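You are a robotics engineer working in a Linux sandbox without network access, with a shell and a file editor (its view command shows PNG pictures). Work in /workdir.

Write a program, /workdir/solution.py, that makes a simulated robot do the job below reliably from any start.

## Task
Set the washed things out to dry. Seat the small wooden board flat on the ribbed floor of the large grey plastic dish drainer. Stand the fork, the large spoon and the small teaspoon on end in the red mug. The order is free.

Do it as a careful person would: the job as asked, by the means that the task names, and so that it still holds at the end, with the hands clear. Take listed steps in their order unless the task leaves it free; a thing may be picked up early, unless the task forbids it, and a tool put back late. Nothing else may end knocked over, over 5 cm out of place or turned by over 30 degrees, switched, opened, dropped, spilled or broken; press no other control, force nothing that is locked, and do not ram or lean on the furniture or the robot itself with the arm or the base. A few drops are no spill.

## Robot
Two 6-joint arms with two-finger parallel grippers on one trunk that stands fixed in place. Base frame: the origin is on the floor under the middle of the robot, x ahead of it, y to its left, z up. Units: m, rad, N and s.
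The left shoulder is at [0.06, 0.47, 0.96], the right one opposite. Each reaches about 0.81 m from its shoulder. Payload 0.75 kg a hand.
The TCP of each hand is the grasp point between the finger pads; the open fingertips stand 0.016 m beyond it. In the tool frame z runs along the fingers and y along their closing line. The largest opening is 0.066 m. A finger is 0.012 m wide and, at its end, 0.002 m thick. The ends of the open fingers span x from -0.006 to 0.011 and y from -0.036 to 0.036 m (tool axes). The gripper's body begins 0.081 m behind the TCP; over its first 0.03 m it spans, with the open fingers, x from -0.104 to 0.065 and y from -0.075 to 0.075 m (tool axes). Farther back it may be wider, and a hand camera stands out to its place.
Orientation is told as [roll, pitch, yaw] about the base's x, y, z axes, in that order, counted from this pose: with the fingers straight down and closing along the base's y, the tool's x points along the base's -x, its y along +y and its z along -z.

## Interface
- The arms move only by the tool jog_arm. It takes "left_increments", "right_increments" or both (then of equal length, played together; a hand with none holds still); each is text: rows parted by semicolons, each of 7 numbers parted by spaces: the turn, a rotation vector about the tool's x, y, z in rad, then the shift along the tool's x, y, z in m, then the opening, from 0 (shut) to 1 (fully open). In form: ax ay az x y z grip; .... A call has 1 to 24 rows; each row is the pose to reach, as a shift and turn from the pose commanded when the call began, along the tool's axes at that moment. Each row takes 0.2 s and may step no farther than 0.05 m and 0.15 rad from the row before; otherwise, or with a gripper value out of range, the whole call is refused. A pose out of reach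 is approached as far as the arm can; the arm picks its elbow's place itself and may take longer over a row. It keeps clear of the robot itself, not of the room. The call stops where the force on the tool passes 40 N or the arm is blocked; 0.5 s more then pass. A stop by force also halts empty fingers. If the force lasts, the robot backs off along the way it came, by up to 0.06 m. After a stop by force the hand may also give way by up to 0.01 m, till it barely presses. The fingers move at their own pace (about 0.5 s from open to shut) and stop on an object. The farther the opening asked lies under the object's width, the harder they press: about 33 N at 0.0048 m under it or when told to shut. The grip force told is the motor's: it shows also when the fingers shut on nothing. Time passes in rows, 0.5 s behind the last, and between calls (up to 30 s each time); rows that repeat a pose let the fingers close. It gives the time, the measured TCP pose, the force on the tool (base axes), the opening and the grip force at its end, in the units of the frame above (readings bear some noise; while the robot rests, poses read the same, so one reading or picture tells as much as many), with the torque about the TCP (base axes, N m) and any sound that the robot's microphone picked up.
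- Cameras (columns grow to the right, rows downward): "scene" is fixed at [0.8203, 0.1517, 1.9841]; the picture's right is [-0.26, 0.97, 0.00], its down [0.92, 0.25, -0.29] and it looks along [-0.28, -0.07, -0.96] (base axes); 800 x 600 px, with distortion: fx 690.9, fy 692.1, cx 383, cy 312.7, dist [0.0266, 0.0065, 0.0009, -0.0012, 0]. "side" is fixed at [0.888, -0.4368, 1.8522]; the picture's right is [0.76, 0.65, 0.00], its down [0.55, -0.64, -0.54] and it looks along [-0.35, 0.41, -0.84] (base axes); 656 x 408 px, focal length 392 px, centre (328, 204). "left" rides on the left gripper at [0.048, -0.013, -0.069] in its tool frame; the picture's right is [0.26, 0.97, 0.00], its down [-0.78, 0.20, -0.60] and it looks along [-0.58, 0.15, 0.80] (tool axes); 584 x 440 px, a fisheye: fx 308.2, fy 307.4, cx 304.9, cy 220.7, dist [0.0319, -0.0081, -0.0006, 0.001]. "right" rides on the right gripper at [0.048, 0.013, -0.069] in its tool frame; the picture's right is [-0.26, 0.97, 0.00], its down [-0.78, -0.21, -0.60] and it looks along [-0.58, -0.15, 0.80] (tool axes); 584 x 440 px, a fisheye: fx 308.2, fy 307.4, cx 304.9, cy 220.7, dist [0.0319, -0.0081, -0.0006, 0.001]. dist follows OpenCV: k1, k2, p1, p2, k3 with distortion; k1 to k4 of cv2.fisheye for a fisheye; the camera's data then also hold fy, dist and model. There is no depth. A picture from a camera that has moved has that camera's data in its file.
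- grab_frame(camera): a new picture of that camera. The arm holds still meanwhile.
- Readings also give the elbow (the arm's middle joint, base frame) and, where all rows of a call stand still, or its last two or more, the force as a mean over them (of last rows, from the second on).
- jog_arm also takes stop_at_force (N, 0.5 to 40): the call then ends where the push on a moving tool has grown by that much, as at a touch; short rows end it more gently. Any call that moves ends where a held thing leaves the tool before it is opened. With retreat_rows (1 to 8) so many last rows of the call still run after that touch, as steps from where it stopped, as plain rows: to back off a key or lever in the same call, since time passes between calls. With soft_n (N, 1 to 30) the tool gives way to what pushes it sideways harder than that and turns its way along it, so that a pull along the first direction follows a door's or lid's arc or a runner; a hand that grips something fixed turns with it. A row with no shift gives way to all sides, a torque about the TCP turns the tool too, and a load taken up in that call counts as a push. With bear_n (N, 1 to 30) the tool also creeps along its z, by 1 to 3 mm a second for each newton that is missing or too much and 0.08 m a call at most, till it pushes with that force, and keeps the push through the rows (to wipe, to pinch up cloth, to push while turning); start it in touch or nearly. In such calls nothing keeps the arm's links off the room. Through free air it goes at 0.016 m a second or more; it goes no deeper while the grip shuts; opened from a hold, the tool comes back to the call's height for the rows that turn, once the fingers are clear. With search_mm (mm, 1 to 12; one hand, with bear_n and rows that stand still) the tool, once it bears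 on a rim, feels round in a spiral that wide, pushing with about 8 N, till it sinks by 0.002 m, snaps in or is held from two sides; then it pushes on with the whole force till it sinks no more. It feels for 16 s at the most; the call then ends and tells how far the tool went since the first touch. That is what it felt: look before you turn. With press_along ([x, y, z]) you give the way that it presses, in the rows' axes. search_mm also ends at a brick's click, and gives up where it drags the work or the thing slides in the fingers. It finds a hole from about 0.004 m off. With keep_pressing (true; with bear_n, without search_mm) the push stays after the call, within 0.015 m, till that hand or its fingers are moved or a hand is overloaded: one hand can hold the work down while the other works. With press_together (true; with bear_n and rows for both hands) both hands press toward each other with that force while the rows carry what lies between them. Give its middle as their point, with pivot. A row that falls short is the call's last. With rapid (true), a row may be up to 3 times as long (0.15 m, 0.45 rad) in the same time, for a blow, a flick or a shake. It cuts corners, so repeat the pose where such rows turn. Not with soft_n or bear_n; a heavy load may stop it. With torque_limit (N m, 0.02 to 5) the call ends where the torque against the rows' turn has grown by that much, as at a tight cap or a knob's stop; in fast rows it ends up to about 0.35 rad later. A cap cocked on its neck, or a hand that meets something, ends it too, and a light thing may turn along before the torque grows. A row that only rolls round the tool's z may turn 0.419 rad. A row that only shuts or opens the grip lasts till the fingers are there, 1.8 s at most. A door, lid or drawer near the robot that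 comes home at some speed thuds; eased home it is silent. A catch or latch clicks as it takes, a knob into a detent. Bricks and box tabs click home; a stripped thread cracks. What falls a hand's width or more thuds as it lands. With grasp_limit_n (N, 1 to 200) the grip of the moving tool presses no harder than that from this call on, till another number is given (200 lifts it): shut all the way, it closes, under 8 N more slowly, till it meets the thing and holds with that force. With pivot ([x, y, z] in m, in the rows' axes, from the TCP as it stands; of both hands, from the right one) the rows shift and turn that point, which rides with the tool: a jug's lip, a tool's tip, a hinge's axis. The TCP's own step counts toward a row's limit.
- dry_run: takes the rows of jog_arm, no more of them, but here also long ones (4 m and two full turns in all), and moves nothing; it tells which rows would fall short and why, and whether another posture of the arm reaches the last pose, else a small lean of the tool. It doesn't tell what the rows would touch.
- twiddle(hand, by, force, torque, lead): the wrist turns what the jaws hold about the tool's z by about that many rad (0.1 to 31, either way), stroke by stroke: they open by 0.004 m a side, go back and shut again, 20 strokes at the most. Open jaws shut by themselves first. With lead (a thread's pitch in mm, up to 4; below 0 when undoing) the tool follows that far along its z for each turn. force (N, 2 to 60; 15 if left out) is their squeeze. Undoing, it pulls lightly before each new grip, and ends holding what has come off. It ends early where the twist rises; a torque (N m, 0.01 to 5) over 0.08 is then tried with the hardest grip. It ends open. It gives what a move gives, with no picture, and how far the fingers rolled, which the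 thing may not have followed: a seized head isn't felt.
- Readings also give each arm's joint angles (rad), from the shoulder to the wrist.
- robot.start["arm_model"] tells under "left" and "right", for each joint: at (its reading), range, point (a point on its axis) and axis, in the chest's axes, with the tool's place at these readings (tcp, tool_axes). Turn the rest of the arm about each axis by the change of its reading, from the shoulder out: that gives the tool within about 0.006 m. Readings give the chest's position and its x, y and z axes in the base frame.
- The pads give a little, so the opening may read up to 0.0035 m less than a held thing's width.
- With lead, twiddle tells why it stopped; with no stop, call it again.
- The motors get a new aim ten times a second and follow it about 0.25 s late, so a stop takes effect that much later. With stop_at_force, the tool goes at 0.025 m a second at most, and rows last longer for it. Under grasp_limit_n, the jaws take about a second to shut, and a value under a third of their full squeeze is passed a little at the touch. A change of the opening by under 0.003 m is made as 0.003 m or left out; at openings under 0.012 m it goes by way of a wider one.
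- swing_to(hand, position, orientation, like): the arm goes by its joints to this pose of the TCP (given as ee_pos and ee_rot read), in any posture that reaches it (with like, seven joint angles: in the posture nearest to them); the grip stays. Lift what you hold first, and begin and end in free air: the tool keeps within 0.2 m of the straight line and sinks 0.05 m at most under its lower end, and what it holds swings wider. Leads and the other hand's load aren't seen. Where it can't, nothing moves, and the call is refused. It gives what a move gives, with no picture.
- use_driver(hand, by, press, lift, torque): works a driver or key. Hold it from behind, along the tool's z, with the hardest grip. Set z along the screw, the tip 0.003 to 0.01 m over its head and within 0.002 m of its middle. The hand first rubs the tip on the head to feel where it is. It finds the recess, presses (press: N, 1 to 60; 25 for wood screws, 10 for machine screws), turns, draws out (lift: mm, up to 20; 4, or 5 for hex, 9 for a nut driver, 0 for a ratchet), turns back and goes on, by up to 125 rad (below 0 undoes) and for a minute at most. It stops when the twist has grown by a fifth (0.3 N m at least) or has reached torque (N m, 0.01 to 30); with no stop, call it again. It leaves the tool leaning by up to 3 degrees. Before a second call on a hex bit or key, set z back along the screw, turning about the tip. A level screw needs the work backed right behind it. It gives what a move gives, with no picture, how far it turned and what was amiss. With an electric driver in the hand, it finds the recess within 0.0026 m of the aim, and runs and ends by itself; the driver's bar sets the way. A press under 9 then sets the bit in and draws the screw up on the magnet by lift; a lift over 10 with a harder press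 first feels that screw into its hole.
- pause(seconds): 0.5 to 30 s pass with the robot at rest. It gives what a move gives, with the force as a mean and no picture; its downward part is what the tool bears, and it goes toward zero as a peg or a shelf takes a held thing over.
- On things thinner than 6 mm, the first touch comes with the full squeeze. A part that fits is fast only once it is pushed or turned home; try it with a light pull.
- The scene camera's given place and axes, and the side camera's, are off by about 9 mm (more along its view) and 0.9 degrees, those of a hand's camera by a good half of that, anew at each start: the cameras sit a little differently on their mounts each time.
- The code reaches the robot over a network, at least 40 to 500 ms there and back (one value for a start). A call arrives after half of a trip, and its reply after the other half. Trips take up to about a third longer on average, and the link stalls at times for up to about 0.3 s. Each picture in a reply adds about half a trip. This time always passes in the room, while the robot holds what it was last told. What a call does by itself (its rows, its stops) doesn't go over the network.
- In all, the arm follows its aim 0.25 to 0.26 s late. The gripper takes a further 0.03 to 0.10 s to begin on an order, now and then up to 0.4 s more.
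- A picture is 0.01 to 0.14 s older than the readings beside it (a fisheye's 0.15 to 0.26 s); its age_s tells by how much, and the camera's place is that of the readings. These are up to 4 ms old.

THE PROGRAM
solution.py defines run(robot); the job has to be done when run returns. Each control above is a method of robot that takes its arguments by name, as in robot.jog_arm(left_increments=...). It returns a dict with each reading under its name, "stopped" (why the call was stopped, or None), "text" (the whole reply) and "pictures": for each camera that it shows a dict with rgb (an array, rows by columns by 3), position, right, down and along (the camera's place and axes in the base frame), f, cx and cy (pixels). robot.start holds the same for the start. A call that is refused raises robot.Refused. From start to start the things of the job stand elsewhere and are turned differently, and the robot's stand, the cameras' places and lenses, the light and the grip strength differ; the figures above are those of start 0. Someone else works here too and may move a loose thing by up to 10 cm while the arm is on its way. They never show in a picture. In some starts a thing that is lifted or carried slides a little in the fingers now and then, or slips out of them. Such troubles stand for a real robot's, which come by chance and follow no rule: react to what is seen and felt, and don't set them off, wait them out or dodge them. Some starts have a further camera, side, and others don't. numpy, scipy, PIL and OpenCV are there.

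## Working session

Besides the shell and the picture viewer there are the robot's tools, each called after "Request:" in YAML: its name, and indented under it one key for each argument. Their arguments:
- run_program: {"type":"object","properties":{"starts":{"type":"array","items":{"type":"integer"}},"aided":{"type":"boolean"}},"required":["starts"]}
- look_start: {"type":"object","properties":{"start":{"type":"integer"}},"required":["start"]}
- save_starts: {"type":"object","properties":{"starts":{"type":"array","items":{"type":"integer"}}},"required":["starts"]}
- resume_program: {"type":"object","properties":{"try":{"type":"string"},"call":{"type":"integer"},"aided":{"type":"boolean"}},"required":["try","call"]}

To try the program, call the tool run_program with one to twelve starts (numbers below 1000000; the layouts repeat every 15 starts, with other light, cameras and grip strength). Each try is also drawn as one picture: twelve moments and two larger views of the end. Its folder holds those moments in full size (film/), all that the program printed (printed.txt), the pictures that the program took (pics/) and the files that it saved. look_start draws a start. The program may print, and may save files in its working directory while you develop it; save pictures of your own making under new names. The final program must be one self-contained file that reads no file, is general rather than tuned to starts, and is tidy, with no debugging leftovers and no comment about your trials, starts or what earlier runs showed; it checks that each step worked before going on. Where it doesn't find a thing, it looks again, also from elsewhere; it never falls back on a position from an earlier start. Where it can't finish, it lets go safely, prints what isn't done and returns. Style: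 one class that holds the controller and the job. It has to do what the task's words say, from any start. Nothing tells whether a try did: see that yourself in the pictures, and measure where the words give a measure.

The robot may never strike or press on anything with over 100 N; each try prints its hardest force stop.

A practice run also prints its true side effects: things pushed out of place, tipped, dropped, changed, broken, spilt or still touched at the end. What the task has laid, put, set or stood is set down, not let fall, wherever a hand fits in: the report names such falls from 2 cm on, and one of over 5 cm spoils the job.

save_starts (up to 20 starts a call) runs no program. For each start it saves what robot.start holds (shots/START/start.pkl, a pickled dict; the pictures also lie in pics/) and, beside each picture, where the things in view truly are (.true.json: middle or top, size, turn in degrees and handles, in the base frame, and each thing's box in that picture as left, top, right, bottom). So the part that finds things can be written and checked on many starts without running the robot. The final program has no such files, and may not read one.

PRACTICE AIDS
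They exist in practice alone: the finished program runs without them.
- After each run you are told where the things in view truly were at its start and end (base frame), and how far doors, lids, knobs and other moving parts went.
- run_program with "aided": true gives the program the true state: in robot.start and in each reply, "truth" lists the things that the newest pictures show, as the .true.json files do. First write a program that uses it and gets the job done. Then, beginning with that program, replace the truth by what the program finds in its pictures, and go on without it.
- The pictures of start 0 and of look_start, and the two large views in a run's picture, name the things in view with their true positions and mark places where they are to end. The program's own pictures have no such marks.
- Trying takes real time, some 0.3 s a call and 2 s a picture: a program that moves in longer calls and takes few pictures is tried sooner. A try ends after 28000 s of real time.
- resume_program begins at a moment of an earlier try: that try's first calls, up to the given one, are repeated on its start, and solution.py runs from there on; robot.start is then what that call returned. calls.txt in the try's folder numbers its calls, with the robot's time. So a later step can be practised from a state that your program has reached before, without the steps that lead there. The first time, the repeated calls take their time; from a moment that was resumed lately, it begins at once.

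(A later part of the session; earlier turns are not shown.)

```bash
cd /workdir; cat src/c_calib* src/d_see*
```

```text
    # ---- Cameras and calibration --------------------------------------------------------------------------

    def true_camera(self, view, errors):
        """Where a picture was really taken from, if the robot and its cameras have these errors."""
        position, axes = view.told
        if view.camera == "scene":
            return position + errors[0, :3], turn(errors[0, 3:]) @ axes
        zeros, mount = errors[1 + 2 * HANDS.index(view.camera):][:2]
        (read, read_axes), (tcp, tool) = forward(view.camera, view.joints), forward(view.camera, view.joints + zeros)
        return tcp + tool @ ((position - read) @ read_axes + mount[:3]), tool @ turn(mount[3:]) @ read_axes.T @ axes

    def correct(self, view):
        view.position, view.axes = self.true_camera(view, self.errors)
        return view

    def look(self, camera):
        if camera in self.moved:  # a hand's camera is slow, and would show the last of the move
            self.moved.clear()
            self.call("pause", seconds=0.5)
        picture = self.call("grab_frame", camera=camera)["pictures"][camera]
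        u, _, vt = np.linalg.svd(np.array([picture["right"], picture["down"], picture["along"]], float).T)
        view = self.correct(Record(
            camera=camera, rgb=picture["rgb"], told=(np.array(picture["position"], float), u @ vt),
            focal=np.array([picture["f"], picture.get("fy", picture["f"])]),
            centre=np.array([picture["cx"], picture["cy"]]), dist=picture.get("dist", np.zeros(5)),
            fisheye=picture.get("model") == "fisheye", joints=self.read_joints(camera) if camera in HANDS else None))
        return self.mask(view)

    def mask(self, view):
        """Marks in a view what the arms don't hide."""
        view.free, view.front = np.ones(view.rgb.shape[:2], np.uint8), 0.0
        for hand in HANDS:
            for part in self.arm_parts(hand, own_camera=hand == view.camera):
                self.cover(view.free, view, part)
        view.free = cv2.erode(view.free, np.ones((11, 11)), borderValue=1)
        return view

    def arm_parts(self, hand, own_camera):
        """Clouds of points, each around one convex part of an arm."""
        position, axes = self.pose(hand)
        fingers = finger_points(self.width(hand) / (2 * HALF_OPENING))
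        parts = [placed(position, axes, fingers[(side * fingers[:, 1] >= 0) & (np.abs(fingers[:, 2] - z) < 0.021)])
                 for side in (1, -1) for z in (0.0, -0.02, -0.04, -0.06)]
        if not own_camera:
            parts += [placed(position, axes, box_points(low, high, 1)) for low, high in BODY_BOXES]
            elbow, cube = elbow_of(hand, self.joints(hand)), box_points([-0.035] * 3, [0.035] * 3, 1)
            parts += [np.r_[elbow + cube, end + cube] for end in (SHOULDER[hand], position - axes[:, 2] * WRIST_TO_TCP)]
        return parts

    @staticmethod
    def cover(mask, view, points):
        """Clears from a mask what a convex cloud of points hides."""
        points = points[(points - view.position) @ view.axes[:, 2] > 0.005]
        if len(points) > 2:
            cv2.fillConvexPoly(mask, cv2.convexHull(project(view, points).astype(np.int32)), 0)

    def match_grain(self, scene, view, reach):
        """Pairs of rays, of a hand's camera and of the scene camera, that meet on the counter."""
        box, step, half = (0.46, 1.05, -0.8, 0.2), 0.0015, 14
        known, _ = grain(self.correct(scene), box, step)
        image, seen = grain(self.correct(view), box, step)
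        known = np.pad(known, reach)
        pairs = []
        for i, j in product(*(range(0, size - 2 * half, half) for size in image.shape)):
            if seen[i:i + 2 * half + 1, j:j + 2 * half + 1].mean() < 0.9:
                continue
            fit = cv2.matchTemplate(known[i:i + 2 * (half + reach) + 1, j:j + 2 * (half + reach) + 1],
                                    image[i:i + 2 * half + 1, j:j + 2 * half + 1], cv2.TM_CCOEFF_NORMED)
            _, peak, _, (b, a) = cv2.minMaxLoc(fit)
            if peak > 0.35 and 0 < a < 2 * reach and 0 < b < 2 * reach:
                fine = [(high - low) / (2 * (2 * peak - high - low) + 1e-9)
                        for low, high in ((fit[a - 1, b], fit[a + 1, b]), (fit[a, b - 1], fit[a, b + 1]))]
                pairs.append([[i, j], [i + a - reach + fine[0], j + b - reach + fine[1]]])
        if len(pairs) < 20:
            return None
        pairs = np.array(pairs) + half
        _, agree = cv2.findHomography(pairs[:, 0], pairs[:, 1], cv2.RANSAC, 1 + reach / 12, maxIters=5000)
        if agree is None or agree.sum() < 20:
            return None
        pairs = pairs[agree[:, 0] > 0]
        pairs = pairs[np.linspace(0, len(pairs) - 1, min(len(pairs), 50)).astype(int)] * step + [box[0], box[2]]
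        points = np.insert(pairs, 2, COUNTER_Z, axis=-1)
        return view, (points[:, 0] - view.position) @ view.axes, (points[:, 1] - scene.position) @ scene.axes

    def fit_errors(self, scene, matches):
        """Finds the errors of the cameras and joints that bring all pairs of rays together."""
        joints, mount = [0.03, 0.01, 0.01, 0.04, 0.04, 0.04], [0.006] * 3 + [0.008] * 3
        spread = np.array([[0.009] * 3 + [0.012] * 3, joints, mount, joints, mount])

        def landing(camera, rays):
            rays = rays @ camera[1].T
            return camera[0][:2] + rays[:, :2] * (COUNTER_Z - camera[0][2]) / rays[:, 2:]

        def residuals(scaled):
            errors = scaled.reshape(spread.shape) * spread
            overhead = self.true_camera(scene, errors)
            gaps = [landing(self.true_camera(view, errors), own) - landing(overhead, other) for view, own, other in matches]
            return np.r_[np.concatenate(gaps).ravel() / 0.003, scaled]

        result = least_squares(residuals, (self.errors / spread).ravel(), loss="soft_l1", max_nfev=12)
        self.errors = result.x.reshape(spread.shape) * spread

    def register(self, scene, view):
        """Adds a picture of a hand's camera to the calibration; tells whether it could be used."""
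        before = self.errors
        for reach in (36, 10, 4):
            match = self.match_grain(scene, view, reach)
            if match is None:
                self.errors = before
                return False
            self.fit_errors(scene, self.matches + [match])
        self.matches.append(match)
        return True

    def calibrate(self):
        """Lets each hand look at the counter in several postures, and fits the errors to what it sees."""
        self.withdraw()
        scene, self.matches = self.look("scene"), []
        for hand in HANDS:
            used = 0
            for shift in (0.0, 0.04, -0.04):
                for heading, reach, height, tilt, roll, lean in CALIBRATION_POSES[hand]:
                    position = np.r_[SHOULDER[hand][:2], height] + (reach + shift) * along(heading + 2 * shift)
                    q = inverse(hand, position, tool_axes(heading, tilt, roll, lean), False)
                    if used < len(CALIBRATION_POSES[hand]) - (shift != 0) and comfortable(q):
                        self.travel(hand, q)
                        view = self.look(hand)
                        used += self.register(scene, view)
            if used < 4:
                raise Setback(f"the {hand} hand's camera can't be matched to the scene camera")
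            self.park(hand)
        self.edge = self.find_edge(scene)


    # ---- Seeing -------------------------------------------------------------------------------------------

    def find_edge(self, scene):
        """The x of the counter's front edge: the line on which the views agree that the dark top ends."""
        box, step = (0.3, 0.65, -0.25, 0.2), 0.0015
        places, votes = np.arange(box[0], box[1], step), 0
        for view in [scene] + [match[0] for match in self.matches]:
            field = slopes(self.correct(view), brightness(view), box, COUNTER_Z, step)
            steepness = np.arctan2(view.position[2] - COUNTER_Z, view.position[0] - places)
            seen_at = places + np.where(steepness < np.pi / 2, EDGE_RADIUS * (1 - np.tan(steepness / 2)), EDGE_DEPTH / np.tan(steepness))
            votes = votes + np.interp(seen_at, places, field[..., 0].mean(1))
        return places[np.argmax(votes)] - EDGE_BLUR

    def unhidden(self, view, name, level):
        """A view without what the tall things hide of a flat one, and without what lies beyond the counter's edge."""
        if name in EXTENT:
            return view
        view = Record(**{**vars(view), "free": view.free.copy(), "front": self.edge + 0.004 if level == COUNTER_Z else 0.0})
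        if "mug" in self.things:
            self.cover(view.free, view, self.mug_body(self.things["mug"], MUG_RADIUS + 0.003))
        if "board" in self.things and name != "board":
            self.cover(view.free, view, placed(np.r_[self.things["board"][:2], COUNTER_Z], about(2, self.things["board"][2]),
                                               box_points(np.r_[-BOARD_HALF - 0.003, 0], np.r_[BOARD_HALF + 0.003, BOARD_THICKNESS], 1)))
        if "drainer" in self.things and level == COUNTER_Z:
            pose, rim = self.things["drainer"], np.insert(rounded_box(DRAINER_HALF, 0.03), 2, DRAINER_RIM, 1)
            self.cover(view.free, view, placed(pose * [1, 1, 0], about(2, pose[2]), np.r_[rim, rim * [0.9, 0.85, COUNTER_Z / DRAINER_RIM]]))
        return view

    @staticmethod
    def mug_body(pose, radius):
        ring = pose * [1, 1, 0] + radius * along(np.arange(24) * np.pi / 12)
        return np.r_[ring + COUNTER_Z * UP, ring + MUG_RIM * UP]

    def handle_heading(self, view, pose):
        """Where the mug's handle points: the heading at which it would show red, or be hidden by the mug."""
        headings, beside = np.arange(36) * np.pi / 18, view.free.astype(np.float32)
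        self.cover(beside, view, self.mug_body(pose, MUG_RADIUS + 0.003))
        pixels = project(view, placed(pose * [1, 1, 0], about(2, headings), MUG_HANDLE))
        return headings[np.argmax(sample(beside * (redness(view) - 0.3), pixels).sum(-1))]

    def is_likely(self, name, view, pose, level):
        """Whether what fits a thing's outline also has its colour, and isn't cutlery that sticks out of the mug."""
        if name == "mug":
            red, seen = top_view(view, redness(view), around(pose, 0.09), (COUNTER_Z + MUG_RIM) / 2, 0.002)
            return np.sum(red * seen) > 12
        if name == "board":
            pixels = project(view, footprint(name, pose) + (level - COUNTER_Z) * UP)[None]
            return np.sum(sample(view.free * np.sign(warmth(view) - 80), pixels)) > 5
        if name not in CUTLERY:
            return True
        shaft = np.linspace(*ends_of(name, pose), 12)
        if "drainer" in self.things and box_distance(shaft, self.things["drainer"], DRAINER_HALF, DRAINER_RIM).min() < 0.02:
            return False
        if not self.standing:
            return True
        mug, (clear, beyond) = self.mug_body(self.things["mug"], MUG_RADIUS + 0.008), np.ones((2, *view.free.shape), np.float32)
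        self.cover(clear, view, mug)
        self.cover(beyond, view, np.r_[mug, self.mug_body(self.things["mug"], 0.08)[24:] + 0.11 * UP])
        return sample(clear, project(view, shaft)[None]).all() or sample(beyond, project(view, shaft)[None]).any()

    def sightings(self, name, view, level=COUNTER_Z):
        """The fits of a thing's outline anywhere on the counter, or on the drainer's floor; the best first."""
        outline, shown = outline_of(name), self.unhidden(view, name, level)
        box = self.edge + 0.02, self.edge + 0.45, -0.7, 0.25 if name in CUTLERY else 0.55
        ranges = [(-np.pi, 0), (0, np.pi)] if name in CUTLERY else [(-outline.sweep / 2, outline.sweep / 2)]
        fits = [fit for headings in ranges
                for fit in fits_of(outline, shown, box if level == COUNTER_Z else around(self.ribs(), 0.08), headings, level)]
        return sorted((fit for fit in fits if fit.share > 0.55 and fit.support > 0.22 * len(outline.points)
                       and fit.average + fit.least > 0.9 and fit.pose[0] > box[0]
                       and self.is_likely(name, shown, fit.pose, level)), key=lambda fit: -fit.support)

    def find(self, name, view, near, level=COUNTER_Z):
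        """The fit of a thing close to where it is expected, or None."""
        outline, shown = outline_of(name), self.unhidden(view, name, level)
        fits = fits_of(outline, shown, around(near, 0.03), near[2] + np.sign(outline.sweep) * np.array([-0.2, 0.2]), level)
        fit = max(fits + [refine(outline, shown, near, level)], key=lambda fit: fit.support - 100 * norm(fit.pose[:2] - near[:2]))
        return fit if fit.average > 0.5 and fit.support > 8 else None

    def find_mug_wall(self, view):
        """Where the mug stands, by its red wall as it is seen from the side, or None."""
        red, pose = view.free * cv2.GaussianBlur(2 * redness(view) - 1, (0, 0), 1), self.things["mug"]
        across, height = grid(np.arcsin(np.linspace(-0.95, 0.95, 7)), np.linspace(COUNTER_Z + 0.008, MUG_RIM - 0.008, 7))
        wall = MUG_RADIUS * along(across) + np.outer(height, UP)
        beside = np.r_[wall[::7] - 0.012 * UP, wall[6::7] + 0.009 * UP, wall[:7] * [0, 1.14, 1], wall[-7:] * [0, 1.14, 1]]
        for spacing, count in ((0.005, 26), (0.001, 6)):
            poses = pose + spacing * np.c_[tuple(grid(*[np.arange(-count, count + 1)] * 2, [0]))]
            axes = about(2, np.arctan2(view.position[1] - poses[:, 1], view.position[0] - poses[:, 0]))
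            inside, outside = (sample(red, project(view, placed(poses * [1, 1, 0], axes, points))).mean(-1) for points in (wall, beside))
            score = 2 * inside - outside
            pose = poses[score > score.max() - 0.05].mean(0) if score.max() > 1.8 else poses[np.argmax(score)]
        return pose if score.max() > 1.8 else None

    def note_place(self, name, view, pose):
        """Notes where a thing is seen. What stands in the mug goes along with it."""
        if name == "mug":
            pose = np.r_[pose[:2], self.handle_heading(view, pose)]
            self.standing = {piece: rods + (pose - self.things[name]) * [1, 1, 0] for piece, rods in self.standing.items()}
        self.standing.pop(name, None)
        self.things[name] = pose

    def spot(self, view, names):
        """Searches a view for these things, and notes where it finds them. One piece of cutlery can't be two."""
        for name in ("drainer", "mug", "board"):
            for fit in self.sightings(name, view)[:1] if name in names else ():
                self.note_place(name, view, fit.pose)
        found = (self.things.keys() & CUTLERY.keys()) - set(names)
        fits = [(name, fit) for name in CUTLERY if name in names for fit in self.sightings(name, view)]
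        for name, fit in sorted(fits, key=lambda pair: -pair[1].support):
            others = self.things.keys() & CUTLERY.keys() if name in self.standing else found
            shaft = np.linspace(*ends_of(name, fit.pose), 10)
            if name not in found and all(np.sum(self.thing_distance(piece, shaft) < 0) < 4 for piece in others):
                self.note_place(name, view, fit.pose)
                found.add(name)

    def check_board(self, scene):
        """Notes where the board lies flat on the ribs: the scene camera and the left one must agree on its level."""
        if self.seated is not None and self.find("board", scene, self.seated, DRAINER_FLOOR):
            return
        self.seated = None
        for first in self.sightings("board", scene, DRAINER_FLOOR)[:1]:
            self.travel("left", self.viewpoint("left", np.r_[first.pose[:2], DRAINER_FLOOR], 0.24, 0.3))
            second = self.find("board", self.look("left"), first.pose, DRAINER_FLOOR)
            self.park("left")
            if (second and norm(second.pose[:2] - first.pose[:2]) < 0.012
                    and box_distance(footprint("board", first.pose), self.ribs(), RIBS_HALF, 2.0).max() < 0.015):
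                self.seated = first.pose

    def missing(self):
        return [name for name in THINGS if name not in self.things and name not in self.standing
                and not (name == "board" and self.seated is not None)]

    def survey(self):
        """Finds the things anew. For those that the scene camera doesn't show, the hands look from other places."""
        scene = self.look("scene")
        self.spot(scene, THINGS)
        if "drainer" in self.things and "board" not in self.things:
            self.check_board(scene)
        if not self.missing() or self.searches.count(self.missing()) > 1:
            return
        for hand, ahead, y in LOOKOUTS:
            self.travel(hand, self.viewpoint(hand, np.array([self.edge + ahead, y, COUNTER_Z]), 0.3, 0.0))
            self.spot(self.look(hand), self.missing())
            self.park(hand)
            if not self.missing():
                return
        self.searches.append(self.missing())
```

```bash
cd /workdir; cat src/e_plan*
```

```text
    # ---- Room to move -------------------------------------------------------------------------------------

    def ribs(self):
        """Middle and heading of the drainer's ribbed floor."""
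        drainer = self.things["drainer"]
        return drainer + RIBS_OFFSET * along(drainer[2])

    def furniture_distance(self, points):
        """Distance to the counter, the dishwasher under it, the robot's own table and the bottles far to the right."""
        x, y, z = np.moveaxis(points, -1, 0)
        level = COUNTER_Z if self.things else MUG_RIM
        bottles = self.things["drainer"][1] - 1.05 if "drainer" in self.things else -0.69
        distance = np.minimum(step_distance(self.edge - x, z - level), y - bottles)
        low = z < COUNTER_Z + FAR
        for beside, top in ((self.edge - 0.05 - x[low], 0.85), (self.edge - 0.09 - x[low], 0.8), (x[low] - 0.185, 0.835)):
            distance[low] = np.minimum(distance[low], step_distance(beside, z[low] - top))
        return distance

    def thing_distance(self, name, points):
        if name in CUTLERY:
            rods = self.standing[name] if name in self.standing else skeleton(name, self.things[name])
            return np.min([rod_distance(points, *rod, radius) for rod, radius in zip(rods, (0.009, 0.004, 0.004))], 0)
        pose = self.things[name]
        if name == "mug":
            wall = np.abs(norm(points[:, :2] - pose[:2]) - (MUG_RADIUS + MUG_INNER) / 2) - 0.003
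            return np.minimum(step_distance(wall, points[:, 2] - MUG_RIM),
                              box_distance(points, pose + 0.057 * along(pose[2]), [0.02, 0.009], MUG_RIM - 0.008))
        if name == "board":
            return box_distance(points, pose, BOARD_HALF, COUNTER_Z + BOARD_THICKNESS)
        return np.maximum(box_distance(points, pose, DRAINER_HALF, DRAINER_RIM),
                          -box_distance(points, self.ribs(), RIBS_HALF + 0.004, 2.0))

    def things_distance(self, points, ignore=()):
        distance = np.full(points.shape[:-1], FAR)
        for name in (self.things.keys() | self.standing.keys()) - set(ignore):
            x, y = self.things["mug" if name in self.standing else name][:2]
            radius, top = (0.1, 1.12) if name in self.standing else EXTENT.get(name, (0.1, 0.92))
            near = (points[..., 2] < top + FAR) & (np.hypot(points[..., 0] - x, points[..., 1] - y) < radius + FAR)
            if near.any():
                distance[near] = np.minimum(distance[near], self.thing_distance(name, points[near]))
        return distance

    def clearance(self, hand, q, opening, ignore=(), touching=False, load=None):
        """The least gap around the hand and forearm in each posture; touching fingers may meet the counter."""
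        position, axes = forward(hand, q)
        fingers = finger_points(opening)
        points = placed(position, axes, np.concatenate([fingers, BODY_POINTS] + ([] if load is None else [load])))
        furniture = self.furniture_distance(points)
        furniture[..., :len(fingers)] += 0.03 * touching
        wrist, elbow = position - axes[..., 2] * WRIST_TO_TCP, elbow_of(hand, q)
        forearm = np.stack([wrist + (elbow - wrist) * share for share in (0, 0.15, 0.3, 0.5)], -2) - 0.035 * UP
        return np.min([np.minimum(furniture, self.things_distance(points, ignore)).min(-1),
                       np.minimum(self.furniture_distance(forearm), self.things_distance(forearm, ignore)).min(-1),
                       arm_distance(points[..., ::7, :], other(hand), self.joints(other(hand))).min(-1)], 0)

    def travel(self, hand, goal):
        """Goes to a posture by the shortest way that is clear and keeps a load over the counter."""
        start, load = self.joints(hand), self.load[hand]
        position, axes = forward(hand, goal)
        rises = np.outer([0, 0.12, 0.25, 0.45], [0, -1, 0, 0, 0, 0])
        beside = [nearest(hand, position + 0.09 * along(heading), axes, goal) for heading in np.arange(8) * np.pi / 4]
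        lasts = list(goal + rises) + [q for q in beside if comfortable(q) and np.abs(q - goal).max() < 0.8]
        opening = self.width(hand) / (2 * HALF_OPENING)
        wanted = min(0.03, self.clearance(hand, np.array([start, goal]), opening, load=load).min() - 0.002)
        routes = [np.array([start, first, last, goal]) for first, last in product(start + rises, lasts)]
        best = None
        for length, route in sorted(((norm(np.diff(route, axis=0)[:, :3]).sum(), route) for route in routes), key=lambda r: r[0]):
            if best and length >= best[0]:
                break
            q = np.concatenate([np.linspace(a, b, int(norm((b - a) * [25, 25, 20, 8, 10, 6])) + 2) for a, b in zip(route, route[1:])])
            gap = self.clearance(hand, q, opening, load=load).min()
            cost = length + 150 * max(wanted - gap, 0)
            if load is not None:
                cost += 10 * np.maximum(self.edge + 0.06 - placed(*forward(hand, q), load)[..., 0].mean(-1), 0).mean()
            if best is None or cost < best[0]:
                best = cost, gap, route
        if best[1] < min(wanted, 0.004):
            raise Setback("there is no clear way")
        legs = [(a, b) for a, b in zip(best[2], best[2][1:]) if np.abs(b - a).max() > 1e-3]
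        if load is None:
            for _, q in legs:
                try:
                    self.swing(hand, q)
                except Refusal:
                    self.follow(hand, paced(hand, self.joints(hand), q), self.opening[hand])
        elif legs:
            self.follow(hand, np.concatenate([paced(hand, a, b) for a, b in legs]), self.opening[hand])
        if np.abs(self.joints(hand) - goal).max() > 0.3:
            raise Setback("the arm has come to another posture")

    def park(self, hand):
        q = inverse(hand, SHOULDER[hand] + [0.18, 0, 0.18], FINGERS_DOWN, False)
        if np.abs(q - self.joints(hand)).max() > 0.08:
            self.travel(hand, q)

    def viewpoint(self, hand, target, distance, tilt):
        """A posture from which the hand's camera sees a place between its fingers, about as far and as tilted as asked."""
        distances, tilts, sides = grid(distance + np.arange(0, 0.3, 0.04), np.arange(-0.3, 1.3, 0.15), np.arange(-4, 5) * 0.3)
        axes = tool_axes(bearing(hand, target) + sides, tilts)
        position = target - apply(axes, CAMERA_PLACE + np.outer(distances, [-0.4, 0, 0.92]))
        q = inverse(hand, position, axes, False)
        for k in np.argsort(5 * distances + np.abs(tilts - tilt) + 0.7 * np.abs(sides)):
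            if comfortable(q[k]) and self.clearance(hand, q[k], 1.0) > 0.04:
                return q[k]
        raise Setback("there is no place to look from")

    # ---- Planning -----------------------------------------------------------------------------------------

    def doubt(self, name, count):
        """Random costs that grow with the tries at a thing, so that what has failed isn't just done again."""
        return self.random.uniform(0, 0.3 * max(self.tries[name] - 2, 0), count)

    def grasps(self, hand, name, pose, reaches):
        """Ways for a hand to take a lying piece of cutlery by its handle, so far from its foot; the best first."""
        rods = skeleton(name, pose)
        head_down, reach, tilt, roll, lean, flip = grid([1, 0], reaches, np.arange(-7, 9) * 0.1, [0, np.pi], [0, -0.12, 0.12], [0, 1])
        station = np.where(head_down, length_of(name) - reach, reach)
        axes = tool_axes(pose[2] + np.pi * (1 - head_down), tilt, roll, lean)
        spot = rods[0, 0] + np.outer(station, along(pose[2]))
        position = spot - apply(axes, FINGERTIP)
        position[:, 2] = COUNTER_Z - (axes[:, 2] @ finger_points(GRASP_OPENING).T).min(-1)
        q, hover = (inverse(hand, position + way, axes, flip) for way in (0, hovering(axes)))
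        fingers = placed(position, axes, finger_points(GRASP_OPENING)) - rods[0, 0]
        on_head = np.any((fingers[..., 2] < 0.012) & (fingers @ along(pose[2]) > CUTLERY[name][0][1] + 0.005), -1)
        fits = np.flatnonzero(smooth(q, hover) & (station > 0.012) & (station < CUTLERY[name][0][1]) & ~on_head)
        gap = np.zeros(len(q))
        gap[fits] = self.clearance(hand, np.linspace(q[fits], hover[fits], 3), GRASP_OPENING, (name,), True).min(0)
        cost = (0.6 * (1 - head_down) + 0.1 * roll + 8 * np.abs(lean) + 25 * np.abs(reach - 0.117) + tilt ** 2
                + 0.3 * (spot[:, 0] < self.edge + 0.01) + 80 * np.maximum(0.018 - gap, 0) + self.doubt(name, len(q)))
        return [Record(cost=cost[k], hand=hand, hover=hover[k], position=position[k], axes=axes[k], pose=pose, place=None,
                       hold=(head_down[k], reach[k], tilt[k], roll[k]),
                       rods=(rods[:, ::1 - 2 * head_down[k]] - position[k]) @ axes[k])
                for k in np.argsort(cost) if gap[k] > 0.007]

    def insertion(self, grasp):
        """The best way to stand what a grasp holds in the mug, or None.

        The pieces are stacked like cards: the first ones lean away from the hand and leave the near side free.
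        """
        mug, (foot, top), points = np.r_[self.things["mug"][:2], MUG_FLOOR], grasp.rods[0], rod_points(grasp.rods)
        side, lean, offset, flip = grid(np.arange(-6, 7) * 0.2, [0.12, 0.24, 0.36, -0.12, -0.24], np.arange(-4, 5) * 0.005, [0, 1])
        heading, shaft = bearing("right", mug) + side, (top - foot) / norm(top - foot)
        face = (UP - shaft * shaft[2]) / norm(shaft[:2])
        axes = about(2, heading) @ about(1, lean) @ np.array([face, np.cross(shaft, face), shaft])
        base = mug + along(heading) * offset[:, None]
        position = base + 0.004 * UP - apply(axes, foot)
        above = position + (MUG_RIM - MUG_FLOOR + 0.02) * UP - along(heading) * 0.005 * np.sign(lean)[:, None]
        q, hover, back = (inverse("right", p, axes, flip) for p in (position, above, position + leaving(axes)))
        resting = np.arctan2(np.sign(lean) * (MUG_INNER - 0.003) - offset, MUG_RIM - MUG_FLOOR)
        to_come = len(CUTLERY) - 1 - len(self.standing)
        cost = (0.25 * np.abs(side) + np.abs(resting) + to_come * (10 * (0.02 - offset) + 0.4 * (lean < 0))
                + effort(grasp.hover, hover) + 0.5 * np.maximum(0.4 - np.abs(q[:, 4]), 0))
        fits = np.flatnonzero(smooth(q, hover) & smooth(q, back) & (np.abs(lean) < np.abs(resting)))
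        way = placed(np.linspace(position[fits], above[fits], 6), axes[fits], points)
        wall = np.where(way[..., 2] < MUG_RIM + 0.004, MUG_INNER - norm(way[..., :2] - mug[:2]), FAR).min((0, 2))
        others = np.min([np.full(len(fits), FAR)] + [self.thing_distance(name, way).min((0, 2)) for name in self.standing], 0)
        cost[fits] += 100 * np.maximum(0.009 - wall, 0) + 50 * np.maximum(0.008 - others, 0)
        fits = fits[np.argsort(cost[fits])[:80]]
        gap = np.zeros(len(q))
        gap[fits] = np.minimum(self.clearance("right", np.array([q[fits], back[fits]]), RELEASE_OPENING).min(0),
                               self.clearance("right", np.linspace(q[fits], hover[fits], 4)[1:], 0.2).min(0))
        cost = np.where(gap > 0.004, cost + 100 * np.maximum(0.016 - gap, 0), np.inf)
        k = np.argmin(cost)
        if np.isinf(cost[k]):
            return None
        tipping = about(2, heading[k]) @ about(1, resting[k] - lean[k]) @ about(2, -heading[k])
        return Record(cost=cost[k], hover=hover[k], above=above[k], position=position[k], axes=axes[k],
                      heading=heading[k], resting=placed(base[k], tipping @ axes[k], grasp.rods - foot))

    def plan_cutlery(self, name, pose):
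        """The best grasp from which a piece can be stood in the mug, with the cost of both, or None."""
        best, tried = None, set()
        for grasp in self.grasps("right", name, pose, STANDING_REACH):
            if len(tried) == 16 or best and grasp.cost + 0.5 >= best.total:
                break
            if grasp.hold not in tried:
                tried.add(grasp.hold)
                insertion = self.insertion(grasp)
                if insertion and (best is None or grasp.cost + insertion.cost < best.total):
                    best, grasp.total = grasp, grasp.cost + insertion.cost
        return best

    def is_free(self, name, poses, margin):
        """Whether a thing can slide through these poses and rest on the counter in the last."""
        points = np.array([footprint(name, pose) for pose in poses])
        gaps = self.things_distance(points, (name,)).min(-1)
        return (gaps[-1] > margin and gaps.min() >= min(margin, gaps[0]) - 0.001
                and (name == "board" or points[-1, :, 0].min() > self.edge - 0.02 and poses[-1][0] > self.edge + 0.055))

    def setting_down(self, name, grasps, place):
        """The first of these grasps of one hand with which a piece can be laid at a place, and how; or None."""
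        hand, flip = grasps[0].hand, np.array([grasp.hover[4] < 0 for grasp in grasps])
        position, axes = carried(np.array([grasp.position for grasp in grasps]), np.array([grasp.axes for grasp in grasps]),
                                 grasps[0].pose, place)
        q, hover = (inverse(hand, position + way, axes, flip) for way in (0, hovering(axes)))
        fits = np.flatnonzero(smooth(q, hover))[:5]
        for k in fits if len(fits) and self.is_free(name, [place], 0.03) else ():
            if self.clearance(hand, np.array([q[k], hover[k]]), GRASP_OPENING, (name,), True).min() > 0.012:
                return Record(grasp=grasps[k], pose=place, hover=hover[k], position=position[k], axes=axes[k])
        return None

    def plan_return(self, name, grasp):
        """How to lay the held piece down again, near where it was."""
        shifts = np.c_[tuple(grid(*[np.arange(-6, 7) * 0.02] * 2, [0]))]
        ways = (self.setting_down(name, [grasp], grasp.pose + shift) for shift in shifts[np.argsort(norm(shifts))])
        return next(filter(None, ways), grasp)

    def plan_turning(self, hand, name):
        """A grasp with a better place to lay an awkward piece of cutlery, and the cost of what follows; or None."""
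        pose, best, tried = self.things[name], None, 0
        grasps = self.grasps(hand, name, pose, ANY_REACH)[:60]
        x, y, side = grid(self.edge + np.arange(2, 7) * 0.035, np.arange(-10, 2) * 0.05, np.arange(-6, 7) * 0.2)
        places = np.c_[x, y, bearing("right", (x, y)) + side]
        remote = np.maximum(norm(places[:, :2] - SHOULDER["right"][:2]) - 0.56, 0)
        order = np.argsort(4 * norm(places[:, :2] - pose[:2]) + 0.6 * np.abs(side) + 10 * remote + self.random.uniform(0, 0.5, len(x)))
        for place in filter(None, (self.setting_down(name, grasps, place) for place in places[order] if grasps)):
            after, tried = self.plan_cutlery(name, place.pose), tried + 1
            if after and (best is None or after.total + 0.3 * place.grasp.cost < best.total):
                best = place.grasp
                best.total, best.place = after.total + 0.3 * best.cost, place
            if tried >= (8 if best else 30):
                break
        return best

    def presses(self, name, spots):
        """The ways for either hand to press its shut fingertips on one of these spots, of which the first are best."""
        spot, side, tilt, roll = grid(range(len(spots)), np.arange(-4, 5) * 0.25, np.linspace(0.06, PRESS_TILT, 8), np.arange(-3, 5) * np.pi / 4)
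        tips, ways = finger_points(0.0)[::10], []
        for hand in HANDS:
            axes = tool_axes(bearing(hand, spots[0]) + side, tilt, roll)
            corners = tips @ np.swapaxes(axes, 1, 2)
            weights = np.exp(-corners[..., 2:] / 0.001)
            position = spots[spot] - np.sum(weights * corners, 1) / weights.sum(1)
            q = np.array([inverse(hand, position + way, axes, False) for way in (hovering(axes), 0)])
            fits = np.flatnonzero(smooth(*q))
            gap = np.zeros(len(spot))
            gap[fits] = self.clearance(hand, q[1, fits], 0.0, (name,), True)
            cost = (0.04 * spot + 0.3 * np.abs(side) + tilt + 0.3 * np.abs(roll) + 2 * np.maximum(0.9 - q[1, :, 2], 0)
                    + self.doubt(name, len(spot)))
            fits = gap > PRESS_GAP
            ways.append(Record(hand=hand, position=position[fits], axes=axes[fits], q=q[:, fits], cost=cost[fits], gap=gap[fits]))
        return ways

    def drawing(self, name, presses, shift):
        """The best of these presses by which a thing can be drawn so far, or None."""
        best = None
        for way in presses:
            ends = [inverse(way.hand, way.position + end, way.axes, False) for end in (shift / 2, shift, shift + hovering(way.axes))]
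            q = np.r_[way.q, ends]
            fits = np.flatnonzero(smooth(q[1:], q[:-1]).all(0) & (way.position[:, 0] + min(shift[0], 0) > self.edge + 0.014))
            fits = fits[np.argsort(way.cost[fits] + 60 * np.maximum(0.022 - way.gap[fits], 0))[:150]]
            gap = self.clearance(way.hand, q[:, fits], 0.0, (name,), True).min(0)
            for k, cost in zip(fits[gap > PRESS_GAP], (way.cost[fits] + 60 * np.maximum(0.022 - gap, 0))[gap > PRESS_GAP]):
                if best is None or cost < best.cost:
                    best = Record(cost=cost, hand=way.hand, hover=q[0, k], position=way.position[k], axes=way.axes[k], shift=shift,
                                  pose=self.things[name])
        return best

    def prospect(self, name, pose):
        """About the cost that is left when a piece of cutlery lies at this place; more where it has lain before."""
        costs = [5 + 20 * norm((pose - SHOULDER["right"])[:2]) - 20 * min(norm((pose - self.things["mug"])[:2]), 0.16)]
        costs += [grasp.total for grasp in [self.plan_cutlery(name, pose)] if grasp]
        costs += [2.5 + 2 * k + 0.3 * grasp.cost for k, hand in enumerate(HANDS) for grasp in self.grasps(hand, name, pose, ANY_REACH)[:1]]
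        return min(costs) + 4 * sum(norm((pose - earlier)[:2]) < 0.025 for earlier in self.shifted[name])

    def plan_sliding(self, name):
        """How to slide a piece of cutlery toward where it can be taken, or None."""
        pose, best = self.things[name], None
        stations = length_of(name) * np.array([0.4, 0.3, 0.5, 0.2, 0.85, 0.1, 0.6])
        heights = np.where(stations > CUTLERY[name][0][1], 0.006, 0.002)
        presses = self.presses(name, ends_of(name, pose)[0] + np.outer(stations, along(pose[2])) + np.outer(heights, UP))
        for distance, heading in product((0.08, 0.04), np.arange(12) * np.pi / 6):
            shift = distance * along(heading)
            press = self.is_free(name, np.linspace(pose, pose + shift, 6), 0.012) and self.drawing(name, presses, shift)
            if press:
                press.cost = self.prospect(name, pose + shift) + 0.3 * press.cost + 5 * distance
                best = press if best is None or press.cost < best.cost else best
        return best

    def pinches(self, pose):
        """Ways for the left hand to take the board by its faces where it juts over the counter's edge, the best first."""
        side, offset, skew, roll, flip = grid(range(4), np.arange(-3, 4) * 0.012, np.arange(-4, 5) * 0.17,
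                                              [np.pi / 2, -np.pi / 2], [0, 1])
        inward = pose[2] + side * np.pi / 2
        middle = np.r_[pose[:2], COUNTER_Z + BOARD_THICKNESS / 2]
        rim = middle - along(inward) * BOARD_HALF[side % 2, None] + along(inward + np.pi / 2) * offset[:, None]
        axes = tool_axes(inward + skew, np.pi / 2, roll)
        room = self.edge - 0.006 - 0.008 * np.abs(axes[:, 1, 2]) - rim[:, 0]
        bite = np.minimum(room / np.maximum(axes[:, 0, 2], 0.3), 0.026)
        position = rim + axes[..., 2] * bite[:, None] - apply(axes, FINGERTIP)
        q, back, lifted = (inverse("left", position + way, axes, flip) for way in (0, -0.05 * axes[..., 2], BOARD_LIFT))
        fits = np.flatnonzero((bite * np.cos(skew) > 0.016) & smooth(q, back) & smooth(q, lifted))
        gap = np.zeros(len(q))
        gap[fits] = self.clearance("left", np.array([q[fits], back[fits], lifted[fits]]), PINCH_OPENING, ("board",)).min(0)
        cost = (15 * np.abs(offset) + 1.2 * np.abs(skew) + 120 * (0.026 - bite) + 0.1 * np.abs(q[:, 3])
                + 100 * np.maximum(0.008 - gap, 0) + self.doubt("board", len(q)))
        return [Record(cost=cost[k], back=back[k], position=position[k], axes=axes[k], pose=pose,
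                       half=BOARD_HALF[side[k] % 2], hold=(side[k], skew[k], roll[k]),
                       on_board=((position[k] - middle) @ about(2, inward[k]), about(2, -inward[k]) @ axes[k]))
                for k in np.argsort(cost) if gap[k] > 0.004]

    def laying(self, pinch):
        """The best way to lay the pinched board on the ribs, or None.

        Its far edge is set down first and glides on while the lower finger lets the near edge down and slips out.
        """
        ribs, (place, grip), half = self.ribs(), pinch.on_board, pinch.half
        turned, beyond, slope, steeper, height = grid(np.arange(-5, 6) * 0.2, np.arange(-4, 3) * 0.01, (0.68, 0.8),
                                                      np.arange(4) * 0.15, (0.008, 0.018, 0.028, 0.042))
        level, ahead = about(2, ribs[2] + turned), along(ribs[2] + turned)
        middle = np.r_[ribs[:2], DRAINER_FLOOR] + ahead * beyond[:, None]
        board = level @ about(1, slope)
        down = middle + np.outer(half * np.sin(slope) + 0.002, UP) + board @ place
        poses = [(down + way, board @ grip) for way in (0.1 * UP - 0.03 * ahead, 0.012 * UP, 0)]
        axes, fingers = level @ about(1, slope + steeper) @ grip, finger_points(1.0)
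        low = (middle + level @ [0.016 - half, (place + grip @ FINGERTIP)[1], 0] + np.outer(height, UP)
               - apply(axes, fingers[np.argmin(axes[:, 2] @ fingers.T, -1)]))
        poses += [(low + way, axes) for way in (0, -0.02 * ahead, 0.07 * UP - 0.03 * ahead)]
        q = np.array([inverse("left", *pose, False) for pose in poses])
        cost = np.abs(turned) + 15 * np.abs(beyond + 0.01) + 15 * height + 1.5 * (height > 0.03) + effort(pinch.back, q[0])
        corners = placed(middle, level, box_points([-half, -0.0675, 0], [half + 0.02, 0.0675, 0], 1))
        fits = np.flatnonzero(smooth(q[1:], q[:-1]).all(0) & (box_distance(corners, ribs, RIBS_HALF, 2.0).max(-1) < 0.003))
        gap = np.zeros(len(slope))
        gap[fits] = self.clearance("left", q[4, fits], 1.0, ("board",))
        fits = fits[np.argsort(cost[fits] + 150 * np.maximum(0.008 - gap[fits], 0) + 9 * (gap[fits] < 0.002))[:30]]
        gap = np.zeros(len(slope))
        gap[fits] = np.minimum(self.clearance("left", q[:3, fits], RELEASE_OPENING, ("board",)).min(0),
                               self.clearance("left", np.r_[[(q[2] + q[3]) / 2], q[3:]][:, fits], 1.0, ("board",)).min(0))
        cost = np.where(gap > 0.002, cost + 150 * np.maximum(0.008 - gap, 0), np.inf)
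        k = np.argmin(cost)
        return None if np.isinf(cost[k]) else Record(cost=cost[k], entry=q[0, k], poses=[(p[k], a[k]) for p, a in poses])

    def plan_board(self, pose):
        """The best pinch from which the board can be laid on the ribs, with the cost of both, or None."""
        best, tried = None, []
        for pinch in self.pinches(pose):
            if len(tried) == 16 or best and pinch.cost + 0.7 >= best.total:
                break
            if tried.count(pinch.hold) < 2:
                tried.append(pinch.hold)
                laying = self.laying(pinch)
                if laying and (best is None or pinch.cost + laying.cost < best.total):
                    best, pinch.total = pinch, pinch.cost + laying.cost
        return best

    def plan_drawing(self):
        """How to draw the board one stretch toward a place at the counter's edge where it can be pinched, or None."""
        pose, options = self.things["board"], []
        for aside in np.arange(-5, 6) * 0.02:
            place = np.array([self.edge + BOARD_INSET, pose[1] + aside, pose[2]])
            for corner in ((pose + place) / 2, pose + [0, aside, 0]):
                if self.is_free("board", np.r_[np.linspace(pose, corner, 5), np.linspace(corner, place, 5)], 0.006):
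                    after = self.plan_board(place)
                    if after:
                        options.append((after.total + 12 * abs(aside), (corner if aside and corner[0] == pose[0] else place) - pose))
                    break
        across = np.c_[tuple(grid([0, -1, 1], [0, -1, 1], [0]))] * np.r_[BOARD_HALF - 0.018, 0]
        spots = placed(np.r_[pose[:2], COUNTER_Z + BOARD_THICKNESS], about(2, pose[2]), np.r_[across / 2, across[1:]])
        spots = spots[np.argsort(norm(spots[:, :2] - pose[:2]))]
        presses = self.presses("board", spots)
        for _, way in sorted(options, key=lambda option: option[0]):
            for stretch in (0.09, 0.04):
                press = self.drawing("board", presses, way * min(1, stretch / (norm(way) + 1e-6)))
                if press:
                    return press
        return None
```

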